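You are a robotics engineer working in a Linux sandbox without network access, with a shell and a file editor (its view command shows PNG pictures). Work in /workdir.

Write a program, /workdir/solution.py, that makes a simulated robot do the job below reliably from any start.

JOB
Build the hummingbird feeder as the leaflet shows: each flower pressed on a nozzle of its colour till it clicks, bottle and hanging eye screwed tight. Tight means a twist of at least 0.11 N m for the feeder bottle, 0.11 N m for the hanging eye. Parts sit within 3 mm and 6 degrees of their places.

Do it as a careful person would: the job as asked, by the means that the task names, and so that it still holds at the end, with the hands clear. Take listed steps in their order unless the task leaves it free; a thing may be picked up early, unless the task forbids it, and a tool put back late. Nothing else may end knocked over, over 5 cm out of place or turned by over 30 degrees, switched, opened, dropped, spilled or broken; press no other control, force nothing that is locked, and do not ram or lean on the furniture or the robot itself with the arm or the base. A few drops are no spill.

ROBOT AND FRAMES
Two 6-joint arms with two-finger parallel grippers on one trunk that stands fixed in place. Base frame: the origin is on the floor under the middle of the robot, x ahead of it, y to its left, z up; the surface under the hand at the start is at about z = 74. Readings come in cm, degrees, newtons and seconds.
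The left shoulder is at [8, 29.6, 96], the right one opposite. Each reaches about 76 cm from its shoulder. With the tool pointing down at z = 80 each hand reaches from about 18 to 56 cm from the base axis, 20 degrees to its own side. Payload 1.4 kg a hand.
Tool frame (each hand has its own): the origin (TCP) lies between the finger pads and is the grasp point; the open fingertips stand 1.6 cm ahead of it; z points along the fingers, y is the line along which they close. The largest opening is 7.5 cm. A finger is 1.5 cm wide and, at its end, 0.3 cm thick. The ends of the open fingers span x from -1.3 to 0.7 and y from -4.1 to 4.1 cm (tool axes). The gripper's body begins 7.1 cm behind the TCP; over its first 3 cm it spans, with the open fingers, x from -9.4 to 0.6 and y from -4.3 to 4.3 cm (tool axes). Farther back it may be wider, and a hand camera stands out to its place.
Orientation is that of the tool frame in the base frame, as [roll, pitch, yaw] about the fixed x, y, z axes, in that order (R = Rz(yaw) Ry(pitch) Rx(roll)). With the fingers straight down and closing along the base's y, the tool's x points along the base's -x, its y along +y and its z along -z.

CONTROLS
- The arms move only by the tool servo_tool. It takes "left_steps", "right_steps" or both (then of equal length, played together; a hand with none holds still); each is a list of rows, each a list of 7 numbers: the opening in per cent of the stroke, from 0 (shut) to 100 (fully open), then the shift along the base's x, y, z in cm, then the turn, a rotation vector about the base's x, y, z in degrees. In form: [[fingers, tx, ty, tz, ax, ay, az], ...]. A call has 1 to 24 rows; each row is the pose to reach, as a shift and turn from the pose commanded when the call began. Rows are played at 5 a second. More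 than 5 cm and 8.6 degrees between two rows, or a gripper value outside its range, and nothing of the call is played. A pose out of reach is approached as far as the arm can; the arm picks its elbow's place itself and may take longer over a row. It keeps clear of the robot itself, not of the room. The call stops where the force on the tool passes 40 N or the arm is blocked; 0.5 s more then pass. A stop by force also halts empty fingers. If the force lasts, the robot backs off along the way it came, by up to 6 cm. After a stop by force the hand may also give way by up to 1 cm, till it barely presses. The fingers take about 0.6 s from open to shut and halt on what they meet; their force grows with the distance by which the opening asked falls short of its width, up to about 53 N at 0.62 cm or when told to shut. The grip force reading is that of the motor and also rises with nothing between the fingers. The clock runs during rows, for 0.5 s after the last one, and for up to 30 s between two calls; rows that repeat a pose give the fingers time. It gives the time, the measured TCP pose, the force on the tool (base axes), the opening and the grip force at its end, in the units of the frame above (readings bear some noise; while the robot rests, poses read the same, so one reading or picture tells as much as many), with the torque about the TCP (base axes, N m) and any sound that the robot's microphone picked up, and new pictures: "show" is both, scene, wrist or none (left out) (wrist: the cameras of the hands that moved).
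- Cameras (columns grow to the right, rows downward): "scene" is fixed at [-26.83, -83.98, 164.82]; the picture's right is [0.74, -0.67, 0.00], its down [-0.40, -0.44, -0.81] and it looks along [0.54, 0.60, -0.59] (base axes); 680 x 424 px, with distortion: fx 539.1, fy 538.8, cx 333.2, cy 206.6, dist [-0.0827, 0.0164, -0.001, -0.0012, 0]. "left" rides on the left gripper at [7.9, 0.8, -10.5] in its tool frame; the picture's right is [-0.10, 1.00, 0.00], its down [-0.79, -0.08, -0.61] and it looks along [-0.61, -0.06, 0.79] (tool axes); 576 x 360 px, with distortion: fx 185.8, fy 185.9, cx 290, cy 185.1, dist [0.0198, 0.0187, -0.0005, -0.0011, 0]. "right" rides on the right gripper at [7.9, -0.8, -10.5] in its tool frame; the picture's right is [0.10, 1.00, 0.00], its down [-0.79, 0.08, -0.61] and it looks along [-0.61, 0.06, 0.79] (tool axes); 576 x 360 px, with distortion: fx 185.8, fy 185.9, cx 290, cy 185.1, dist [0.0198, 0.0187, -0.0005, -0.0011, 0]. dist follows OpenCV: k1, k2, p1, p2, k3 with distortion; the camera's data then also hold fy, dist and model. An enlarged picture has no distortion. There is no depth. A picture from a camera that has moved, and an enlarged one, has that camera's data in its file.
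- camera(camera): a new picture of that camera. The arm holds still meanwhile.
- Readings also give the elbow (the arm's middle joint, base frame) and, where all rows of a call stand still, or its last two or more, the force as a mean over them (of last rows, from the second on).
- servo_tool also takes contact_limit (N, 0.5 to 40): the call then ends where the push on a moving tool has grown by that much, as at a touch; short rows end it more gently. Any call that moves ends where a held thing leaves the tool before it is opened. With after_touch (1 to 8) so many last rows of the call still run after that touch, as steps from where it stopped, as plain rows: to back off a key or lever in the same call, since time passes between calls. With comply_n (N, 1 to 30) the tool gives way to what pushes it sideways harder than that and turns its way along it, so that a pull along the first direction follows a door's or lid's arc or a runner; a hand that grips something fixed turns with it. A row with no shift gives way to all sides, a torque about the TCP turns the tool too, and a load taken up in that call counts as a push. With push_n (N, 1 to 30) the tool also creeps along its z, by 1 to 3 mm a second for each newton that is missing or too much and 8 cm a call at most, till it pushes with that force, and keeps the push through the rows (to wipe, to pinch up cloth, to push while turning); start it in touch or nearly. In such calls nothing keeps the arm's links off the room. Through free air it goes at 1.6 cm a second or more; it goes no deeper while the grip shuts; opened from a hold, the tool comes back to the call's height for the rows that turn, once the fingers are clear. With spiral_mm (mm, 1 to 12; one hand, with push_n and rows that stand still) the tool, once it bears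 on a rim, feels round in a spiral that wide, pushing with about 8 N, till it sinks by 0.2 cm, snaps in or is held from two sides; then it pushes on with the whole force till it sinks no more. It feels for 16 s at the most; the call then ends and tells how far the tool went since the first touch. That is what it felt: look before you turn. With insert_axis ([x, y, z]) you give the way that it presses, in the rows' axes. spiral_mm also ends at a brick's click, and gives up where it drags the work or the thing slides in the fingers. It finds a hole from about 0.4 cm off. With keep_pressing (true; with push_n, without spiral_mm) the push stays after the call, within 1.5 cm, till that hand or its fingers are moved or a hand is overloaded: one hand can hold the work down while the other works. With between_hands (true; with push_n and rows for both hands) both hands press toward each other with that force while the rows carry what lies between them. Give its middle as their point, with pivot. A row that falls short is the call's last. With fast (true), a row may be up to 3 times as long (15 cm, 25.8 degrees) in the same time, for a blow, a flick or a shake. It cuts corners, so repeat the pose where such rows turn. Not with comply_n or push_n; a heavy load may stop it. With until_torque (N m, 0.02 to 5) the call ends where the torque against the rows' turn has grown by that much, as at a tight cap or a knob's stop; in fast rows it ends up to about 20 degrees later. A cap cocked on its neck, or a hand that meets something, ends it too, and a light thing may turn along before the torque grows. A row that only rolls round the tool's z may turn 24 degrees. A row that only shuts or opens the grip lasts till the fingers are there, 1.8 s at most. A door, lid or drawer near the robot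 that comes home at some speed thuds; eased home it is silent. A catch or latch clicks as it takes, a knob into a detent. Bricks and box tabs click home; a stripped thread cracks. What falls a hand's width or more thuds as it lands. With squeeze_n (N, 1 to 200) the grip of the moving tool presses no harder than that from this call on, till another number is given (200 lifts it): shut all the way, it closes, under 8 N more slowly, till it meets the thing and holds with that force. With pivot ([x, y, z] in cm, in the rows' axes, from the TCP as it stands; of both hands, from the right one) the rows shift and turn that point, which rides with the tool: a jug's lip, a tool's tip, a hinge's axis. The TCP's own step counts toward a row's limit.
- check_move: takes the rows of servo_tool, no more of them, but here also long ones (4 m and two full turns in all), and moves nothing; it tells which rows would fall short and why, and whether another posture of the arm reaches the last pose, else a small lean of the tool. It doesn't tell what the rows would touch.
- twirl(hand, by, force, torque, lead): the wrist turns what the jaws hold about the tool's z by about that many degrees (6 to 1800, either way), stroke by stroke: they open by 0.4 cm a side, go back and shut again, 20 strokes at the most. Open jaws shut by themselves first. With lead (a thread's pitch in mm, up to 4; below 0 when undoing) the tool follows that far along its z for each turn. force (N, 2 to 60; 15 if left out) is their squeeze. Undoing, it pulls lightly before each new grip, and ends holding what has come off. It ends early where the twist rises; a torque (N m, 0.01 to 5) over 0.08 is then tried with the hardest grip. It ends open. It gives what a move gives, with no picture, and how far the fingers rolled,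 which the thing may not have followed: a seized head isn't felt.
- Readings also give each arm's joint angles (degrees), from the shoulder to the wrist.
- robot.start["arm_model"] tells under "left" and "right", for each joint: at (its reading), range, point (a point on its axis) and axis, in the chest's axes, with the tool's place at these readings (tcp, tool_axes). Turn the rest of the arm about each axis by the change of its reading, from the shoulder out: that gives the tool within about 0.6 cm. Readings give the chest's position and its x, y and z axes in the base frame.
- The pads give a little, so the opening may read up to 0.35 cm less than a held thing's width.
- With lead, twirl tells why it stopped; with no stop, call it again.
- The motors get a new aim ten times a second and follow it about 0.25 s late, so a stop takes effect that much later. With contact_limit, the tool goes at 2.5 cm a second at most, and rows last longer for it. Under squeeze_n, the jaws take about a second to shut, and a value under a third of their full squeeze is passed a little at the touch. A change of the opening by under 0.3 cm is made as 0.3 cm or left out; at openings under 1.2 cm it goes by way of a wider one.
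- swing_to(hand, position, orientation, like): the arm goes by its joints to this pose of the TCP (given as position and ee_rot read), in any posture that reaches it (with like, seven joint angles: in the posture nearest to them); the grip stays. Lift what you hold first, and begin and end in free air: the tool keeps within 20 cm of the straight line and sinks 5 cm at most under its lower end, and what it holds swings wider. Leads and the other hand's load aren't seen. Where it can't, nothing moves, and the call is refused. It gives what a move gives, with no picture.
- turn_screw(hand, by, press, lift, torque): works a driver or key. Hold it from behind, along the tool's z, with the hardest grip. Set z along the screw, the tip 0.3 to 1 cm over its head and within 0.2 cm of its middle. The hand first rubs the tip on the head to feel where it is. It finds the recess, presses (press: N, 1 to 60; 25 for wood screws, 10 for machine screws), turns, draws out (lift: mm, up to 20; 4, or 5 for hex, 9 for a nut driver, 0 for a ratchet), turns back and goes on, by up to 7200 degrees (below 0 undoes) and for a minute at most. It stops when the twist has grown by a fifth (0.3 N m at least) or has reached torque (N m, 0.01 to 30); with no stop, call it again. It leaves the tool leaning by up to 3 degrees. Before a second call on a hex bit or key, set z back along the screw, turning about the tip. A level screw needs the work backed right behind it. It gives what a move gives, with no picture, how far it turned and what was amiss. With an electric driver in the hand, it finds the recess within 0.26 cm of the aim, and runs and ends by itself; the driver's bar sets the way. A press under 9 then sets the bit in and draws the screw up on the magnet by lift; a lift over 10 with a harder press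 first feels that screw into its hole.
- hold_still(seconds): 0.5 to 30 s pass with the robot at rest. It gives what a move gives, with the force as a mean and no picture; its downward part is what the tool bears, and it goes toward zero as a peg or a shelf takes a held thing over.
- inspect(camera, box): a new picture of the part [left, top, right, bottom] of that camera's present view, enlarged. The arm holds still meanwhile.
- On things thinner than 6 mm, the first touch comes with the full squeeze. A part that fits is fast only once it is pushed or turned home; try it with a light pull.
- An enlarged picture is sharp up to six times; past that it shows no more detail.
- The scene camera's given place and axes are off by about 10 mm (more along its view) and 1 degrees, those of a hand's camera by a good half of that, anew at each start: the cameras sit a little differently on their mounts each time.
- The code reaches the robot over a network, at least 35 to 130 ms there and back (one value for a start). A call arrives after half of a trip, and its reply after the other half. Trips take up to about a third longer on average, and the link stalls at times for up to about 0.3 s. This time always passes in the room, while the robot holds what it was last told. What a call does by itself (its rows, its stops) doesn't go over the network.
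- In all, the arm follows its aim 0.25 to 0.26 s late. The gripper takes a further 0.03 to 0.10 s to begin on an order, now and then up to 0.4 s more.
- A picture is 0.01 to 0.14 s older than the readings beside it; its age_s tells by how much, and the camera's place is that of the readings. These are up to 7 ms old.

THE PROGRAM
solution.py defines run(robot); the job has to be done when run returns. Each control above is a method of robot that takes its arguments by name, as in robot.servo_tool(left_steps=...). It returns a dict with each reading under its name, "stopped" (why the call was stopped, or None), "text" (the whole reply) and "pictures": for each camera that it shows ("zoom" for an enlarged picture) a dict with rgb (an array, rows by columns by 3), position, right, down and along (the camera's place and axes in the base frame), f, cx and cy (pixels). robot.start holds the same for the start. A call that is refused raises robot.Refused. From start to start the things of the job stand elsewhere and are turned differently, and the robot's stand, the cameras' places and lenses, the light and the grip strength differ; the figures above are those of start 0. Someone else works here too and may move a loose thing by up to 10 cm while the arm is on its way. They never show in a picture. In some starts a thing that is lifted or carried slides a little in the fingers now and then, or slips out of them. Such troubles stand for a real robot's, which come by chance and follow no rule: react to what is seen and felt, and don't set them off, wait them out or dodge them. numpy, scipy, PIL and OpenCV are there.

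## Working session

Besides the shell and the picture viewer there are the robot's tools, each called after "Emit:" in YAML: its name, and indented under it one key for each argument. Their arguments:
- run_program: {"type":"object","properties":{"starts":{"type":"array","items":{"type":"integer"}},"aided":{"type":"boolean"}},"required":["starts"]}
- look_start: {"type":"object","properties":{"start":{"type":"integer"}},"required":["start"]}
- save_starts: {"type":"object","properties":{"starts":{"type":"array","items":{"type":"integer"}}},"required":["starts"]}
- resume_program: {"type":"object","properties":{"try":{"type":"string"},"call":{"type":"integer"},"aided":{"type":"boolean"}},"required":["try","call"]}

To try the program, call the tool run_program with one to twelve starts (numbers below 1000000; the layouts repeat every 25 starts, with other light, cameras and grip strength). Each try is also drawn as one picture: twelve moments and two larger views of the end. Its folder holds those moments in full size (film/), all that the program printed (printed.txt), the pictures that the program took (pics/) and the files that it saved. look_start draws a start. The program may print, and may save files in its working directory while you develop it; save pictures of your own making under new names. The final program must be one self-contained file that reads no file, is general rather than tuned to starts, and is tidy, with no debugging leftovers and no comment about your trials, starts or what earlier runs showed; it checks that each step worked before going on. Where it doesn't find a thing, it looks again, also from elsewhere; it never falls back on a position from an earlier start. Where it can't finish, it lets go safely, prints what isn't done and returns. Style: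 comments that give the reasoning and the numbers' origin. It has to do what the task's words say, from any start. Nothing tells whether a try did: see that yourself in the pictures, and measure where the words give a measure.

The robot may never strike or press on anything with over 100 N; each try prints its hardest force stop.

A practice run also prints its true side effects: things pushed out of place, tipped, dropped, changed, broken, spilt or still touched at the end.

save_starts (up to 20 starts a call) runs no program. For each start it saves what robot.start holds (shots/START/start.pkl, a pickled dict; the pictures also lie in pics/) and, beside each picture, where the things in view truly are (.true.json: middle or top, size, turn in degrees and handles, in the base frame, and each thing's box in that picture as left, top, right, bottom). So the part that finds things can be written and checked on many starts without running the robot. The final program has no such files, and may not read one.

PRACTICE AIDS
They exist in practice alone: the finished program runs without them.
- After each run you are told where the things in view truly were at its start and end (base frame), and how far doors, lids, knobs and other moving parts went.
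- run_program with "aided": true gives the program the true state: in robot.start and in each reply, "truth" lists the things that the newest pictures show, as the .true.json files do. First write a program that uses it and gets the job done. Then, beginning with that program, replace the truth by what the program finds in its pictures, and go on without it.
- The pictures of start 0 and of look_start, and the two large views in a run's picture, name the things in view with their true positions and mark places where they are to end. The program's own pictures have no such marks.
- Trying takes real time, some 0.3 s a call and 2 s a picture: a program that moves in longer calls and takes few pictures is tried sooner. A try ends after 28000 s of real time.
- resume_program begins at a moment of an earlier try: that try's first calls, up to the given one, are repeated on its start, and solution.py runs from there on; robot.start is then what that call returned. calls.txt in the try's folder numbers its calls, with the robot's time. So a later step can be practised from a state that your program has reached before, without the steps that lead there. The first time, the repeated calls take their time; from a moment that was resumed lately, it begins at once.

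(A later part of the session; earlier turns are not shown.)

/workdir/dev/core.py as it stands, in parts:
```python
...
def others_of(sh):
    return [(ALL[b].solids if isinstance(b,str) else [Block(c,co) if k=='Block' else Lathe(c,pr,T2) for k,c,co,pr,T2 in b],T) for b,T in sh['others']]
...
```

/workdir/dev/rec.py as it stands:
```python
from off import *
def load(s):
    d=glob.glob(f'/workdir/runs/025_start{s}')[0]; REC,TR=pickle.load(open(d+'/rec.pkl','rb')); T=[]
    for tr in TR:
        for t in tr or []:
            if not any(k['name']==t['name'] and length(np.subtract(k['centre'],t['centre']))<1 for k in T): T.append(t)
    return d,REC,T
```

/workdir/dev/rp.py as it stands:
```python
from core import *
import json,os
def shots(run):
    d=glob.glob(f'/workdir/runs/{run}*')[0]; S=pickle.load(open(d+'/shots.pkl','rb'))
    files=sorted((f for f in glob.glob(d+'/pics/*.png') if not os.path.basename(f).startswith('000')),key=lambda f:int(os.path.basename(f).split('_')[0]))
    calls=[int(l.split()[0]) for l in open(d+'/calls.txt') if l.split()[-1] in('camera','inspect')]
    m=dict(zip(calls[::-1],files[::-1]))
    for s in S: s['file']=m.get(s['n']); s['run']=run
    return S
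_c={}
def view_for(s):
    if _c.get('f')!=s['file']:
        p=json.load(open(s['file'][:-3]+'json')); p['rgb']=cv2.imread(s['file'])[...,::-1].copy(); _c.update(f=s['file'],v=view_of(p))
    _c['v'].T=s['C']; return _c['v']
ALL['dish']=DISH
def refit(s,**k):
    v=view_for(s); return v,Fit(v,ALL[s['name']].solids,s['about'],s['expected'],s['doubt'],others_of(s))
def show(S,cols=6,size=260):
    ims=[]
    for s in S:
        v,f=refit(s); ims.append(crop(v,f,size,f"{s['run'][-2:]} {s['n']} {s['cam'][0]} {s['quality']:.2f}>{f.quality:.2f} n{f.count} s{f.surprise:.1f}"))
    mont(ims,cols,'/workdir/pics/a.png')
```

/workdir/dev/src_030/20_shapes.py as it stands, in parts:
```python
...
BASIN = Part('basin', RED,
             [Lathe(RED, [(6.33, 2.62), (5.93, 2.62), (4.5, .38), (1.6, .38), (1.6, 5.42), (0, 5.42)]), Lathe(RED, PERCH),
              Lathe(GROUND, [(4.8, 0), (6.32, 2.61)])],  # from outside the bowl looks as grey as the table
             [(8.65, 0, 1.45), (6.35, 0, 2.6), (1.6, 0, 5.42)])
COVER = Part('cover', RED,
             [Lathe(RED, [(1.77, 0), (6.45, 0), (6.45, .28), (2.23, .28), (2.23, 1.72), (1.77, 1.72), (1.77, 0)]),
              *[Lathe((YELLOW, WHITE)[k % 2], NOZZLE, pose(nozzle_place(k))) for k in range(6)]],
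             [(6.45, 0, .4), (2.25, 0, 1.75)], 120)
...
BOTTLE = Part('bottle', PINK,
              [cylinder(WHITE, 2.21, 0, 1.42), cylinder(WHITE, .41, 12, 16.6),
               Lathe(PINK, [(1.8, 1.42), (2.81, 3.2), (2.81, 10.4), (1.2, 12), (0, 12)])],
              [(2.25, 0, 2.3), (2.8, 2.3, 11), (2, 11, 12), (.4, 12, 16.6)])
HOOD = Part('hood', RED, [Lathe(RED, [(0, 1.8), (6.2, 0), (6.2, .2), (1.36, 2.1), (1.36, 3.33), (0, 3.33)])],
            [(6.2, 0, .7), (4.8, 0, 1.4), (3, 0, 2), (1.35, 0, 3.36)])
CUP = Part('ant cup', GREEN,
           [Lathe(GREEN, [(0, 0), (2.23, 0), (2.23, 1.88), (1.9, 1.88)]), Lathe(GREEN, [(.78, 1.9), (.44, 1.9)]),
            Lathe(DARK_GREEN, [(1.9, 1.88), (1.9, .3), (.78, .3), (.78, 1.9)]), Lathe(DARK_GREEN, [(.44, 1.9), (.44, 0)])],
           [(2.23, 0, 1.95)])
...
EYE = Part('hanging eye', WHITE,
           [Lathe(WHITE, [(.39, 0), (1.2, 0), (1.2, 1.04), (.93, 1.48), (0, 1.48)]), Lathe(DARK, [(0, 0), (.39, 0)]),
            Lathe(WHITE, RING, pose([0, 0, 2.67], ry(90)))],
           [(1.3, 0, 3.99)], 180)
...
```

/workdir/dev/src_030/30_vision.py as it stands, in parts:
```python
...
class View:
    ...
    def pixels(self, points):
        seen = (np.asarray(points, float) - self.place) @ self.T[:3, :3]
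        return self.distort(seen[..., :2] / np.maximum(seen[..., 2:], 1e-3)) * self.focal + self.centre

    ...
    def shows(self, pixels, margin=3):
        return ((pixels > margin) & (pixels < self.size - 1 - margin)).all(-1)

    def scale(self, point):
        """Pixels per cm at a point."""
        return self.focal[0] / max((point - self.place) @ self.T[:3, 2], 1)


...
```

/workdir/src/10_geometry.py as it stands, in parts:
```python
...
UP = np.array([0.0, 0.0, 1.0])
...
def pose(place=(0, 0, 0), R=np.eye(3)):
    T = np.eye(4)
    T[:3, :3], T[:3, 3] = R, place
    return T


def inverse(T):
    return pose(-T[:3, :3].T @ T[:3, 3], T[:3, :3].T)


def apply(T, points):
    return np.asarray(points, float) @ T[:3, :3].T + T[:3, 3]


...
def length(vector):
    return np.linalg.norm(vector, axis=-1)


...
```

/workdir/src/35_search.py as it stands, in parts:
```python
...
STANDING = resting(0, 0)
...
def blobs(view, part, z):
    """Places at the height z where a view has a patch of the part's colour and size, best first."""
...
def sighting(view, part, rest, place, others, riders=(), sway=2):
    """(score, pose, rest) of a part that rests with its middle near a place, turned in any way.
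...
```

```bash
cd /workdir; cat > dev/s11.py <<'E'
from rp import *
import collections
# feeder with riders, and parts on their seats, in the pictures of run 030
for run in ('030_start83','030_start79','030_start80'):
    S=shots(run); by=collections.defaultdict(dict)
    for s in S:
        if s['file'] and s['quality']>.55: by[s['n']][s['name']]=s
    last=-99
    for n,d in sorted(by.items()):
        if 'basin' not in d or n-last<22: continue
        s=d['basin']; v=view_for(s); O=others_of(s); names=[b for b,T in s['others']]
        on=lambda T:length((T[:3,3]-s['T'][:3,3])[:2])<6 and T[2,3]>76
        riders=[(b,nm,T) for (b,T),nm in zip(O,names) if isinstance(nm,str) and on(T)]
        rest=[(b,T) for (b,T),nm in zip(O,names) if not(isinstance(nm,str) and on(T))]
        if length(s['T'][:2,3]-[31,-8])>6: continue
        last=n; B=s['T']; P=blobs(v,BASIN,apply(STANDING,BASIN.middle)[2])[:4]
        near=[p for p in P if length((p-B[:3,3])[:2])<14]
        out=f"{run[-2:]} {n} {s['cam']} riders{len(riders)} blob{[round(float(length((p-B[:3,3])[:2])),1) for p in near]}"
        R=[(b,inverse(B)@T) for b,nm,T in riders]
        for p in near[:2]:
            sc,T,_=sighting(v,BASIN,STANDING,p,rest,R); out+=f" sc{sc:.2f} e{length((T[:3,3]-B[:3,3])[:2]):.1f}"
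        have={nm:T for b,nm,T in riders}
        for part,z in ((COVER,2.62),(BOTTLE,5.42),(HOOD,14.75),(CUP,18.15),(EYE,21.0)):
            T=B@pose(z*UP); there=part.name in have and abs(have[part.name][2,3]-T[2,3])<1.2
            if part.name in have and not there: continue
            others=rest+[(BASIN.solids,B)]+[(b,U) for b,nm,U in riders if nm!=part.name]
            if not v.shows(v.pixels(apply(T,part.middle))): continue
            sc,U,_=sighting(v,part,pose(T[2,3]*UP),apply(T,part.middle),others); ok=length(np.subtract(*v.pixels([U[:3,3],T[:3,3]])))<v.scale(T[:3,3])
            out+=f" | {part.name[-5:]}{'+' if there else '-'}{sc:.2f}{'' if ok else 'x'}"
            if not there: break
        print(out,flush=True)
E
cd dev; OMP_NUM_THREADS=1 timeout 560 python3 s11.py
```

```text
83 66 right riders0 blob[4.4] sc1.57 e0.0 | cover-0.44
83 88 left riders1 blob[2.4] sc1.48 e0.1 | ottle-0.24x
83 110 left riders1 blob[2.3] sc1.40 e0.0 | ottle-0.61x
83 136 scene riders1 blob[3.3] sc0.71 e0.2 | ottle-0.00
83 165 scene riders1 blob[2.2] sc0.83 e0.0 | cover+0.77 | ottle-0.52
83 202 left riders2 blob[3.6, 0.7] sc1.44 e0.0 sc1.44 e0.0 | cover+0.75 | ottle-0.31x
83 224 left riders2 blob[2.8] sc1.64 e0.1 | cover+1.51 | ottle-0.19x
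83 251 left riders3 blob[1.8, 5.5] sc0.59 e0.0 sc1.17 e1.2 | cover+0.86 | ottle-0.31x
83 296 left riders4 blob[1.6] sc0.53 e0.1 | cover+0.88 | ottle-0.28x
83 327 left riders5 blob[4.7, 4.3, 4.2] sc1.34 e0.0 sc1.35 e0.0 | cover+0.89 | ottle-0.00x
83 353 left riders6 blob[0.8] sc1.41 e0.0 | cover+0.82 | ottle-0.39x
83 385 left riders7 blob[1.8] sc1.18 e0.0 | cover+0.72 | ottle-0.28x
83 409 right riders7 blob[]
83 431 scene riders8 blob[1.0] sc1.51 e0.1 | cover+0.78 | ottle+0.94 | hood-0.29x
83 457 right riders8 blob[3.9, 5.8, 6.6] sc1.39 e0.0 sc1.40 e0.0 | cover+0.84 | ottle+1.86 | hood-1.12x
83 485 right riders8 blob[3.6, 5.6, 7.0] sc1.41 e0.0 sc1.40 e0.0 | cover+0.47 | ottle+1.83 | hood-1.11x
83 519 right riders9 blob[8.5, 8.2] sc0.33 e7.8 sc0.50 e5.8 | cover+0.73 | ottle+0.00 | t cup-0.00
83 545 right riders9 blob[4.7, 6.5, 1.7] sc1.60 e0.0 sc1.66 e0.1 | cover+0.76 | ottle+0.84 | hood+1.71 | t cup-0.54x
83 569 right riders10 blob[6.0, 10.1, 4.1, 2.1] sc1.63 e0.0 sc0.11 e9.8 | cover+0.38x | ottle+0.00 | hood+1.72 | g eye-0.56
83 596 right riders10 blob[6.5, 9.3, 4.1, 1.6] sc0.43 e2.8 sc0.26 e7.7 | cover+0.38x | ottle+0.69 | hood+1.72 | t cup+1.53 | g eye-0.80x
83 620 scene riders11 blob[7.9, 4.9, 1.3, 11.4] sc0.59 e9.8 sc1.60 e0.0 | cover+0.64 | ottle+0.47 | hood+1.73 | t cup+0.74 | g eye+1.69
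83 661 right riders11 blob[10.7, 8.3, 0.5, 3.4] sc-0.07 e10.4 sc0.49 e7.8 | cover+0.62 | ottle+0.00 | hood+1.64 | t cup+0.66 | g eye+1.68
83 690 right riders11 blob[8.8, 2.7, 2.8, 7.4] sc-0.09 e4.9 sc1.64 e0.0 | cover+0.71 | ottle+0.00 | hood+1.67 | t cup+0.57 | g eye+1.62
83 718 right riders11 blob[8.5, 3.2, 4.0, 13.2] sc0.46 e2.9 sc1.61 e0.0 | cover+0.71 | ottle+0.00 | hood+1.69 | t cup+0.65 | g eye+1.78
83 743 right riders11 blob[8.6, 2.5, 2.7, 7.4] sc0.46 e6.9 sc1.51 e0.0 | cover+0.73 | ottle+0.00 | hood+1.63 | t cup+0.57 | g eye+1.74
83 773 right riders11 blob[5.3, 3.5, 1.6] sc1.52 e0.0 sc1.50 e0.0 | cover+0.66 | ottle+0.00 | hood+1.65 | t cup+0.61 | g eye+1.73
79 72 right riders0 blob[0.7] sc1.67 e0.0 | cover-0.34
79 100 left riders1 blob[2.0, 4.6] sc1.70 e0.0 sc1.70 e0.0 | ottle-0.43
79 126 left riders1 blob[1.9] sc1.62 e0.1 | ottle-0.00x
79 151 left riders1 blob[0.9] sc1.58 e0.0 | cover+1.63 | ottle-0.20x
79 175 left riders2 blob[0.3] sc0.78 e0.0 | cover+0.91 | ottle-0.00x
79 202 left riders3 blob[1.2] sc1.55 e0.3 | cover+1.54 | ottle-0.15x
79 258 left riders4 blob[0.3] sc1.67 e0.0 | cover+0.82 | ottle-0.35x
79 280 scene riders4 blob[1.9] sc0.72 e0.2 | cover+0.87
79 303 left riders5 blob[3.7, 4.6, 5.4] sc1.48 e0.2 sc1.62 e0.0 | cover+0.84 | ottle-0.12x
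79 353 left riders6 blob[0.7] sc1.61 e0.0 | cover+0.76 | ottle-0.18x
79 411 left riders7 blob[0.8] sc1.64 e0.0 | cover+0.74 | ottle-0.26x
79 439 right riders8 blob[3.4] sc1.55 e0.0 | cover+0.73 | hood-1.13x
79 462 right riders8 blob[3.2] sc1.47 e0.0 | cover+0.50 | ottle+1.80 | hood-1.19x
79 493 right riders8 blob[3.5, 6.3, 5.7] sc1.21 e0.0 sc0.63 e0.4 | cover+0.84 | ottle+1.82 | hood-1.16x
79 523 right riders8 blob[4.4, 3.7] sc1.20 e0.0 sc1.00 e0.0 | cover+0.87 | ottle+1.67 | hood-1.13x
79 547 right riders9 blob[3.1] sc1.52 e0.0 | cover+0.50 | ottle+0.81 | t cup-0.00
79 573 right riders10 blob[7.3, 3.6, 4.4, 12.7] sc1.80 e0.0 sc1.75 e0.0 | cover+0.62 | ottle+0.00 | hood+1.71 | g eye-0.33
79 604 scene riders11 blob[3.0] sc1.47 e0.0 | cover+0.47 | ottle+0.86 | hood+1.84 | t cup+1.72
80 46 right riders0 blob[3.4] sc1.58 e0.0 | cover-0.34
80 71 left riders0 blob[1.8, 9.1] sc1.47 e0.2 sc1.49 e0.3 | cover-0.83x
80 96 left riders1 blob[2.3] sc1.46 e0.0 | ottle-0.16x
80 122 scene riders2 blob[0.6] sc1.30 e0.2 | cover+1.48
80 154 left riders3 blob[0.8] sc1.20 e0.7 | cover+0.87 | ottle-1.06
80 192 left riders4 blob[0.7] sc1.46 e0.1 | cover+0.75 | ottle-0.17
80 214 scene riders4 blob[2.0] sc1.39 e0.1 | cover+0.78
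80 241 left riders5 blob[0.8] sc1.33 e0.0 | cover+0.82 | ottle-0.22x
80 263 scene riders6 blob[3.1, 0.8] sc1.36 e0.1 sc1.37 e0.1 | cover+0.84 | ottle-0.29x
80 323 scene riders7 blob[3.0] sc1.32 e0.1 | cover+0.76
80 347 left riders7 blob[0.4] sc1.33 e0.0 | cover+0.73 | ottle-0.35x
80 378 right riders7 blob[] | cover+0.73
80 404 right riders8 blob[3.3] sc1.34 e0.0 | cover+0.56 | ottle+1.85 | hood-1.20x
80 436 right riders8 blob[3.5] sc1.34 e0.0 | cover+0.59 | ottle+1.86 | hood-1.18x
80 469 right riders8 blob[3.3] sc1.43 e0.0 | cover+0.90 | ottle+1.83 | hood-1.19x<string>:413: RuntimeWarning: overflow encountered in multiply
<string>:415: RuntimeWarning: overflow encountered in multiply
<string>:415: RuntimeWarning: invalid value encountered in add
<string>:416: RuntimeWarning: overflow encountered in multiply
<string>:416: RuntimeWarning: invalid value encountered in add
<string>:427: RuntimeWarning: invalid value encountered in matmul
numpy/linalg/_linalg.py:2828: RuntimeWarning: overflow encountered in multiply
  s = (x.conj() * x).real
numpy/linalg/_linalg.py:2829: RuntimeWarning: overflow encountered in reduce
  return sqrt(add.reduce(s, axis=axis, keepdims=keepdims))
<string>:75: RuntimeWarning: invalid value encountered in divide
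```

```bash
cd /workdir; cat dev/s8.py | head -50
```

```text
from rec import *
for s in map(int,sys.argv[1:]):
    d,REC,TR=load(s); job=offline(d+'/cp_cal.pkl',Survey); t0=time.time(); R={r['label']:r for r in REC}; log=[]
    for lab in [f'patch{i}' for i in range(6)]+['right2','right1','right0','right3','left2','left1','left0','left3']:
        r=R[lab]
        for a,q,g in zip(job.arms,r['q'],r['gap']):
            a.read({a.side+'_position':forward(a.side,q)[:3,3],a.side+'_ee_rot':Rotation.from_matrix(forward(a.side,q)[:3,:3]).as_euler('xyz',degrees=True),a.side+'_finger_gap':g,a.side+'_torque':[0,0,0]})
        cam={'scene':job.scene,'left':job.left.camera,'right':job.right.camera}[r['cam']]
        n=len(job.update(View(r['pic'],cam))); log.append(f'{n}/{len(job.missing())}')
    errs=[]
    for t in TR:
        c=[k for k in job.things if k.part is true_part(t) and k.known]
        if c:
            k=min(c,key=lambda k:length(k.middle-t['centre'])); e=length(k.middle-apply(true_pose(t),k.about)); a=angle_between(k.pose()[:3,2],true_pose(t)[:3,2])
            errs.append((round(e,1),k.name,round(a)))
    print(s,round(time.time()-t0),' '.join(log),[t.name for t in job.things if not t.known],sorted(errs)[-2:],'median',sorted(errs)[6][0],'ang',max(e[2] for e in errs),[k.middle-apply(true_pose(t),k.about) for t in TR for k in (job.basin,job.hood) if k.part is true_part(t)],np.sqrt(np.diag(job.beliefs.P)[job.basin.own[:2]]),flush=True)
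```

```bash
cd /workdir; ls; wc -l src/*; ls dev; cat dev/mk; cat dev/f1.py 2>/dev/null || ls dev/*.py
```

```text
dev
pics
runs
shots
solution.py
src
start0
   171 src/10_geometry.py
   208 src/20_shapes.py
   206 src/30_vision.py
    79 src/35_search.py
   130 src/40_beliefs.py
   221 src/50_arm.py
   238 src/60_bench.py
   120 src/65_survey.py
   346 src/70_handling.py
   363 src/80_assembly.py
  2082 total
a1.py
a2.py
a3.py
a4.py
a5.py
a6.py
a7.py
a8.py
a9.py
al
b1.py
b2.py
b3.py
b4.py
cal.pkl
cand.pkl
canda.pkl
candb.pkl
core.py
d2.py
d3.py
dims.py
e1.py
e2.py
e3.py
e4.py
e5.py
ed.py
f1.py
g1.py
g2.py
h2.py
harness.py
k0.py
kfit.py
kin.py
l1.py
l2.py
l3.py
lay.py
lg
lib0.py
mk
mont.py
mounts.pkl
off.py
ov
p1.py
p2.py
plot.py
q1.py
q2.py
q3.py
rec.py
rp.py
s1.py
s10.py
s11.py
s2.py
s3.py
s4.py
s5.py
s6.py
s7.py
s8.py
s9.py
shapes0.py
sm
src_030
t1.py
t2.py
views.pkl
vis0.py
vis1.py
x1.py
x10.py
x11.py
x12.py
x13.py
x2.py
x3.py
x4.py
x5.py
x6.py
x7.py
x8.py
x9.py
xa.pkl
xb.pkl
xl.py
#!/bin/bash
cd /workdir; cat src/*.py dev/harness.py dev/h2.py dev/$1 > solution.py; python3 -m pyflakes solution.py 2>/dev/null | grep -v "redefinition" ; python3 -c "import ast;ast.parse(open('solution.py').read())"
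def experiment(robot): whole(robot)
```

```bash
cd /workdir; cat src/10_geometry.py src/20_shapes.py
```

```text
import contextlib
import itertools

import cv2
import numpy as np
from scipy import ndimage
from scipy.spatial import ConvexHull
from scipy.spatial.transform import Rotation

TABLE_Z = 74.0
UP = np.array([0.0, 0.0, 1.0])


class Trouble(Exception):
    """A step did not work; the text says what was seen or felt."""


# ---------------------------------------------------------------- geometry
# Lengths are in cm, angles in degrees; a pose is a 4 x 4 matrix.

def rot(vector):
    return cv2.Rodrigues(np.radians(np.asarray(vector, float)))[0]


def rotvec(R):
    return np.degrees(Rotation.from_matrix(R).as_rotvec())


def rx(angle):
    return rot([angle, 0, 0])


def ry(angle):
    return rot([0, angle, 0])


def rz(angle):
    return rot([0, 0, angle])


def pose(place=(0, 0, 0), R=np.eye(3)):
    T = np.eye(4)
    T[:3, :3], T[:3, 3] = R, place
    return T


def inverse(T):
    return pose(-T[:3, :3].T @ T[:3, 3], T[:3, :3].T)


def apply(T, points):
    return np.asarray(points, float) @ T[:3, :3].T + T[:3, 3]


def shifted(T, shift):
    return pose(T[:3, 3] + shift, T[:3, :3])


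def nudged(T, change, about=(0, 0, 0)):
    """T shifted by change[:3] and turned by change[3:] round its own point `about`."""
    R = rot(change[3:]) @ T[:3, :3]
    return pose(apply(T, about) + change[:3] - R @ about, R)


def change_between(A, B, about=(0, 0, 0)):
    """The change for which nudged(A, change, about) is B."""
    return np.r_[apply(B, about) - apply(A, about), rotvec(B[:3, :3] @ A[:3, :3].T)]


def length(vector):
    return np.linalg.norm(vector, axis=-1)


def unit(vector):
    return vector / (length(vector)[..., None] + 1e-12)


def heading(vector):
    return np.degrees(np.arctan2(vector[1], vector[0]))


def angle_between(a, b):
    return np.degrees(np.arccos(np.clip(unit(a) @ unit(b), -1, 1)))


def turn_onto(a, b):
    """The shortest rotation that takes direction a to direction b."""
    return rot(unit(np.cross(a, b)) * angle_between(a, b))


def wrapped(angle, period=360):
    return (angle + period / 2) % period - period / 2


def grid(*axes):
    return np.stack(np.meshgrid(*axes, indexing='ij'), -1).reshape(-1, len(axes))


def circle(radius, z, count):
    t = np.arange(count) * 2 * np.pi / count
    return np.c_[radius * np.cos(t), radius * np.sin(t), np.full(count, z)]


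def slopes(function, x, step=0.01):
    """The Jacobian of function at x, with the elements of x along the last axis."""
    here = function(x)
    return np.stack([(function(x + step * e) - here) / step for e in np.eye(len(x))], -1)


# -------------------------------------------------------------- kinematics
# Link lengths and joint ranges are those of robot.start["arm_model"]. The six joints are
# counted as yaw, shoulder, elbow, wrist pitch, wrist side and roll.

SIDE = {'left': 1, 'right': -1}
UPPER_ARM, FOREARM, WRIST_LINK = 26.4, np.array([24.5, 0, 6.0]), 7.4
WRIST_TO_TCP = np.array([4.4, 0, 16.63])
STRAIGHT_ELBOW = np.degrees(np.arctan2(FOREARM[2], FOREARM[0]))
# Near straight, the elbow gains almost no reach and has to move far for every millimetre.
JOINT_LOW = np.array([-110, -88, STRAIGHT_ELBOW + 14, -88, -88, -118])
JOINT_HIGH = np.array([110, 118, 175, 88, 88, 118])
DOWN = np.diag([-1.0, 1.0, -1.0])


def arm_foot(side):
    """The point of the arm's yaw axis at the shoulder's height."""
    return np.array([6.0, 30.0 * SIDE[side], 96.0])


def skeleton(side, q):
    """The places of shoulder, elbow and both wrist joints, and the tool's pose."""
    R = rz(q[0])
    shoulder = arm_foot(side) + 2 * R[:, 0]
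    elbow = shoulder + R @ ry(q[1]) @ UP * UPPER_ARM
    pitch = elbow + R @ ry(q[1] + q[2] - 90) @ FOREARM
    R = R @ ry(q[1] + q[2] + q[3] - 180)
    wrist = pitch - WRIST_LINK * R[:, 2]
    R = R @ rx(q[4]) @ rz(q[5]) @ DOWN
    return np.array([shoulder, elbow, pitch, wrist]), pose(wrist + R @ WRIST_TO_TCP, R)


def forward(side, q):
    return skeleton(side, q)[1]


def joints_for(side, T):
    """The joint angles for a tool pose; beyond its reach the arm comes out straight."""
    wrist = apply(T, -WRIST_TO_TCP) - arm_foot(side)
    yaw = heading(wrist)
    M = rz(-yaw) @ T[:3, :3] @ DOWN
    lean, roll = np.arctan2(M[0, 2], M[2, 2]), np.arctan2(M[1, 0], M[1, 1])
    out = np.hypot(wrist[0], wrist[1]) - 2 + WRIST_LINK * np.sin(lean)
    up = wrist[2] + WRIST_LINK * np.cos(lean)
    fore = length(FOREARM)
    bend = np.arccos(np.clip((out ** 2 + up ** 2 - UPPER_ARM ** 2 - fore ** 2) / (2 * UPPER_ARM * fore), -1, 1))
    shoulder = np.arctan2(out, up) - np.arctan2(fore * np.sin(bend), UPPER_ARM + fore * np.cos(bend))
    shoulder, bend, lean, aside, roll = np.degrees([shoulder, bend, lean, np.arcsin(np.clip(-M[1, 2], -1, 1)), roll])
    elbow = bend + STRAIGHT_ELBOW
    return np.array([yaw, shoulder, elbow, lean + 180 - shoulder - elbow, aside, roll])


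def leeway(q):
    """How far the joint nearest to an end of its range is from that end; the elbow counts half."""
    return (np.minimum(q - JOINT_LOW, JOINT_HIGH - q) * [1, 1, 0.5, 1, 1, 1]).min()


def hand_axes(azimuth, tilt=0):
    """Tool axes with the fingers closing level, tilted from straight down towards `azimuth`.

    The hand's camera is on the side opposite to `azimuth`, so a positive tilt lowers it.
    """
    return rz(azimuth) @ ry(-tilt) @ DOWN


# ------------------------------------------------------------------ shapes

GROUND, RED, YELLOW, WHITE, GREEN, DARK_GREEN, PINK, ORANGE, BROWN, DARK, UNKNOWN = range(11)
# How each colour differs from the grey table in the three channels of View.tints.
TINT = np.array([[0, 0, 0], [.5, .25, 0], [.1, .42, .1], [.01, .02, .19], [-.24, .02, -.08],
                 [-.32, .02, -.3], [.06, .02, .13], [.38, .35, 0], [.15, .17, -.04], [0, 0, -.15], [0, 0, 0]])


class Lathe:
    """A solid of revolution, given by its (radius, height) profile."""

    def __init__(self, colour, profile, T=np.eye(4)):
        self.colour, self.profile, self.T, self.back = colour, np.array(profile, float), T, inverse(T)
        r, z = self.profile.T
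        self.middle = apply(T, [0, 0, (z.min() + z.max()) / 2])
        self.radius = np.hypot(r.max(), np.ptp(z) / 2) + 0.01

    def cast(self, origin, rays):
        """The distance along each ray to the surface (infinite where it misses), and the normal there."""
        o, d = apply(self.back, origin), rays @ self.T[:3, :3]
        (r0, z0), (dr, dz) = self.profile[:-1].T, np.diff(self.profile, axis=0).T
        flat = np.abs(dz) < 1e-6
        slope = dr / np.where(flat, 1, dz)
        e, g = r0 + slope * (o[2] - z0), slope * d[:, 2:]
        dd, od, oo = (d[:, :2] ** 2).sum(1)[:, None], (d[:, :2] @ o[:2])[:, None], o[:2] @ o[:2]
        a, b, c = dd - g * g, od - e * g, oo - e * e
        best = np.full(a.shape, np.inf)
        with np.errstate(all='ignore'):
            root = np.sqrt(b * b - a * c)
            for t in ((-b - root) / a, (-b + root) / a):
                t = np.where(flat, (z0 - o[2]) / d[:, 2:], t)
                share = np.where(flat, (np.sqrt(oo + t * (2 * od + t * dd)) - r0) / dr, (o[2] + t * d[:, 2:] - z0) / dz)
                best = np.where((share >= 0) & (share <= 1) & (t > 0), np.minimum(best, t), best)
        t, face = best.min(1), best.argmin(1)
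        out = unit((o + np.minimum(t, 1e3)[:, None] * d) * [1, 1, 0])
        normals = unit(out * dz[face, None] - UP * dr[face, None])
        return t, (normals * -np.sign((normals * d).sum(1, keepdims=True))) @ self.T[:3, :3].T

    def contours(self, origin, spacing):
        """Points and directions of all lines that may show as edges from `origin`."""
        o, points, directions = apply(self.back, origin), [], []
        for r, z in np.unique(self.profile[self.profile[:, 0] > 0.01].round(6), axis=0):
            ring = circle(r, z, int(np.clip(2 * np.pi * r / spacing, 12, 110)))
            points.append(ring)
            directions.append(np.cross(UP, ring) / r)
        for (r0, z0), (r1, z1) in zip(self.profile, self.profile[1:]):
            if abs(z1 - z0) < 0.15:
                continue
            cosine = (r0 + (r1 - r0) / (z1 - z0) * (o[2] - z0)) / max(length(o[:2]), 1e-6)
            for sign in (1, -1) if abs(cosine) < 1 else ():
                out = rz(heading(o) + sign * np.degrees(np.arccos(cosine)))[:, 0]
                line = along(out * r0 + UP * z0, out * r1 + UP * z1, spacing)
                points.append(line[0])
                directions.append(line[1])
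        return apply(self.T, np.vstack(points)), np.vstack(directions) @ self.T[:3, :3].T


class Block:
    """A convex solid, given by its corners."""

    def __init__(self, colour, corners):
        self.colour, self.corners = colour, np.array(corners, float)
        hull = ConvexHull(self.corners)
        self.planes = hull.equations
        self.edges = {tuple(sorted(np.delete(face, k))) for i, face in enumerate(hull.simplices) for k in range(3)
                      if self.planes[i, :3] @ self.planes[hull.neighbors[i, k], :3] < 0.9999}
        self.middle = self.corners.mean(0)
        self.radius = length(self.corners - self.middle).max()

    def cast(self, origin, rays):
        rate = rays @ self.planes[:, :3].T + 1e-12
        t = -(self.planes[:, :3] @ origin + self.planes[:, 3]) / rate
        entries = np.where(rate < 0, t, -np.inf)
        enter, leave = entries.max(1), np.where(rate > 0, t, np.inf).min(1)
        return np.where((enter < leave) & (enter > 0), enter, np.inf), self.planes[entries.argmax(1), :3]

    def contours(self, origin, spacing):
        lines = [along(*self.corners[list(edge)], spacing) for edge in sorted(self.edges)]
        return [np.vstack(part) for part in zip(*lines)]


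def along(a, b, spacing):
    """Evenly spaced points between a and b, each with the line's direction."""
    count = int(np.clip(length(b - a) / spacing, 1, 25))
    return a + ((np.arange(count) + 0.5) / count)[:, None] * (b - a), np.tile(unit(b - a), (count, 1))


def cast(bodies, origin, rays):
    """Distance, colour and tint of what each ray meets first among (solids, pose) bodies."""
    distance, colour, facing = np.full(len(rays), np.inf), np.full(len(rays), GROUND), np.ones(len(rays))
    for solids, T in bodies:
        o, d = apply(inverse(T), origin), rays @ T[:3, :3]
        for solid in solids:
            v = solid.middle - o
            near = np.flatnonzero(v @ v - np.maximum(d @ v, 0) ** 2 < solid.radius ** 2)
            if len(near):
                t, normals = solid.cast(o, d[near])
                nearer = t < distance[near]
                hit = near[nearer]
                distance[hit], colour[hit], facing[hit] = t[nearer], solid.colour, normals[nearer] @ T[2, :3]
    # Most light comes from above: an upright face gets about 60 % of what a level one gets.
    shade = np.where(np.isin(colour, (GROUND, DARK, PINK, GREEN, DARK_GREEN)), 0, np.clip(facing, 0, 1) - 1)
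    return distance, colour, TINT[colour] + np.outer(shade, [0, 0, 0.14])


def cylinder(colour, r, z0, z1, T=np.eye(4)):
    return Lathe(colour, [(0, z0), (r, z0), (r, z1), (0, z1)], T)


def rod(a, b, r):
    return cylinder(UNKNOWN, r, -r / 2, length(b - a) + r / 2, pose(a, turn_onto(UP, b - a)))


class Part:
    """One kind of part: what it looks like and what room it takes.

    Its frame has z along its axis and the origin in the middle of its foot as it sits in the
    feeder. `bulk` lists (radius, bottom, top) of cylinders that enclose it, and `period` is the
    turn about its axis after which it looks the same (0 for a round part).
    """

    def __init__(self, name, colour, solids, bulk, period=0):
        self.name, self.colour, self.solids, self.bulk, self.period = name, colour, solids, np.array(bulk), period
        self.radius, self.height = self.bulk[:, 0].max(), self.bulk[:, 2].max()
        r, z0, z1 = self.bulk.T
        self.middle = UP * np.average((z0 + z1) / 2, weights=r * (z1 - z0))
        self.skin = np.vstack([circle(r, z, int(6 + 3 * r)) for r, z0, z1 in bulk
                               for z in np.linspace(z0, z1, int(2 + (z1 - z0) / 2))])


def flower_part(name, colour):
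    arc = np.radians(np.linspace(-86, 86, 9))
    petal = np.array([(0, 0, 1.46)] + [(.915 + .74 * np.cos(t), .74 * np.sin(t), z) for t in arc for z in (1.58, 2.03)])
    solids = [cylinder(colour, .9, 0, 1.46), cylinder(ORANGE, .355, 1.46, 1.85)]
    solids += [Block(colour, petal @ rz(72 * k).T) for k in range(5)]
    return Part(name, colour, solids, [(.9, 0, 1.46), (1.65, 1.46, 2.03)], 72)


def nozzle_place(k):
    """Where nozzle k stands on the cover; even ones are yellow, odd ones white."""
    return rz(60 * k) @ [4.795, 0, 0] + UP * .4


# The sizes of the kit's parts, measured in enlarged pictures.
PERCH = [(8.42 + .2 * np.cos(t), 1.25 + .2 * np.sin(t)) for t in np.linspace(0, 2 * np.pi, 9)]
NOZZLE = [(1.13, 0), (.39, 0), (.39, .67), (.25, .86), (0, .86)]
BASIN = Part('basin', RED,
             [Lathe(RED, [(6.33, 2.62), (5.93, 2.62), (4.5, .38), (1.6, .38), (1.6, 5.42), (0, 5.42)]), Lathe(RED, PERCH),
              Lathe(GROUND, [(4.8, 0), (6.32, 2.61)])],  # from outside the bowl looks as grey as the table
             [(8.65, 0, 1.45), (6.35, 0, 2.6), (1.6, 0, 5.42)])
COVER = Part('cover', RED,
             [Lathe(RED, [(1.77, 0), (6.45, 0), (6.45, .28), (2.23, .28), (2.23, 1.72), (1.77, 1.72), (1.77, 0)]),
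              *[Lathe((YELLOW, WHITE)[k % 2], NOZZLE, pose(nozzle_place(k))) for k in range(6)]],
             [(6.45, 0, .4), (2.25, 0, 1.75)], 120)
YELLOW_FLOWER, WHITE_FLOWER = flower_part('yellow flower', YELLOW), flower_part('white flower', WHITE)
BOTTLE = Part('bottle', PINK,
              [cylinder(WHITE, 2.21, 0, 1.42), cylinder(WHITE, .41, 12, 16.6),
               Lathe(PINK, [(1.8, 1.42), (2.81, 3.2), (2.81, 10.4), (1.2, 12), (0, 12)])],
              [(2.25, 0, 2.3), (2.8, 2.3, 11), (2, 11, 12), (.4, 12, 16.6)])
HOOD = Part('hood', RED, [Lathe(RED, [(0, 1.8), (6.2, 0), (6.2, .2), (1.36, 2.1), (1.36, 3.33), (0, 3.33)])],
            [(6.2, 0, .7), (4.8, 0, 1.4), (3, 0, 2), (1.35, 0, 3.36)])
CUP = Part('ant cup', GREEN,
           [Lathe(GREEN, [(0, 0), (2.23, 0), (2.23, 1.88), (1.9, 1.88)]), Lathe(GREEN, [(.78, 1.9), (.44, 1.9)]),
            Lathe(DARK_GREEN, [(1.9, 1.88), (1.9, .3), (.78, .3), (.78, 1.9)]), Lathe(DARK_GREEN, [(.44, 1.9), (.44, 0)])],
           [(2.23, 0, 1.95)])
RING = [(.7, -.39), (1.4, -.39), (1.4, .39), (.7, .39), (.7, -.39)]
EYE = Part('hanging eye', WHITE,
           [Lathe(WHITE, [(.39, 0), (1.2, 0), (1.2, 1.04), (.93, 1.48), (0, 1.48)]), Lathe(DARK, [(0, 0), (.39, 0)]),
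            Lathe(WHITE, RING, pose([0, 0, 2.67], ry(90)))],
           [(1.3, 0, 3.99)], 180)
# Not part of the kit: a dish with a white ball in it, to be left alone and not taken for a white part.
BALL = [(1.67 * np.sin(t), 2.3 - 1.67 * np.cos(t)) for t in np.linspace(0, np.pi, 9)]
DISH = Part('dish', BROWN, [Lathe(BROWN, [(1.8, 0), (3, 1.2), (3.55, 2.8), (3.3, 2.8), (2.7, 1.3), (0, .5)]), Lathe(WHITE, BALL)],
            [(3.7, 0, 4)])

# Cuts through a finger in the tool frame, as its own camera shows it: z, thickness, x of the
# back edge. The front face is flat.
FINGER_CUTS = np.array([(1.52, .27, -.7), (-.5, .62, -2.32), (-1.24, .75, -2.75), (-3.3, 1.62, -3.97), (-5.6, 3.3, -9)])
FINGER_FRONT = .46
PALM = Block(UNKNOWN, grid([-9.4, .6], [-4.6, 4.6], [-14, -7.1]))
CAMERA_PLACE = np.array([7.9, 0, -10.5])
# The plate that carries both arms, measured in the scene picture.
PLATFORM = Block(UNKNOWN, grid([-8, 17.8], [-43.5, 43.5], [82, 87.5]))


def finger_corners(cuts, gap, sign):
    return [(x, sign * (gap / 2 + y), z) for z, thick, back in cuts
            for x, y in ((FINGER_FRONT, 0), (FINGER_FRONT, thick), (back, 0), (back, .3 * thick))]


def finger_solids(gap):
    return [Block(colour, finger_corners(FINGER_CUTS[rows], gap, sign)) for sign in (1, -1)
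            for colour, rows in ((DARK, slice(0, 3)), (DARK, slice(2, 4)), (UNKNOWN, slice(3, 5)))]


def finger_points(gap):
    z = [-5.6, -4.4, -3.3, -2.2, -1.24, -.5, .2, .9, 1.52]
    cuts = np.array([np.interp(z, FINGER_CUTS[::-1, 0], column[::-1]) for column in FINGER_CUTS.T]).T
    return np.vstack([finger_corners(cuts, gap, sign) for sign in (1, -1)])


# Balls (x, y, z, radius in the tool frame) that enclose palm, wrist, camera and camera stalk.
HAND_BALLS = np.array([(*p, 1.3) for p in grid(np.linspace(-8.3, -.5, 5), np.linspace(-3.4, 3.4, 5), [-8.3, -10.3, -12.3])]
                      + [(-4.4, 0, z, 3.6) for z in (-14, -16.6)]
                      + [(*CAMERA_PLACE + [0, y, 0], 1.7) for y in (-.8, .8)]
                      + [(x, 0, -12, 1.2) for x in (1.5, 3.5, 5.5)])
```

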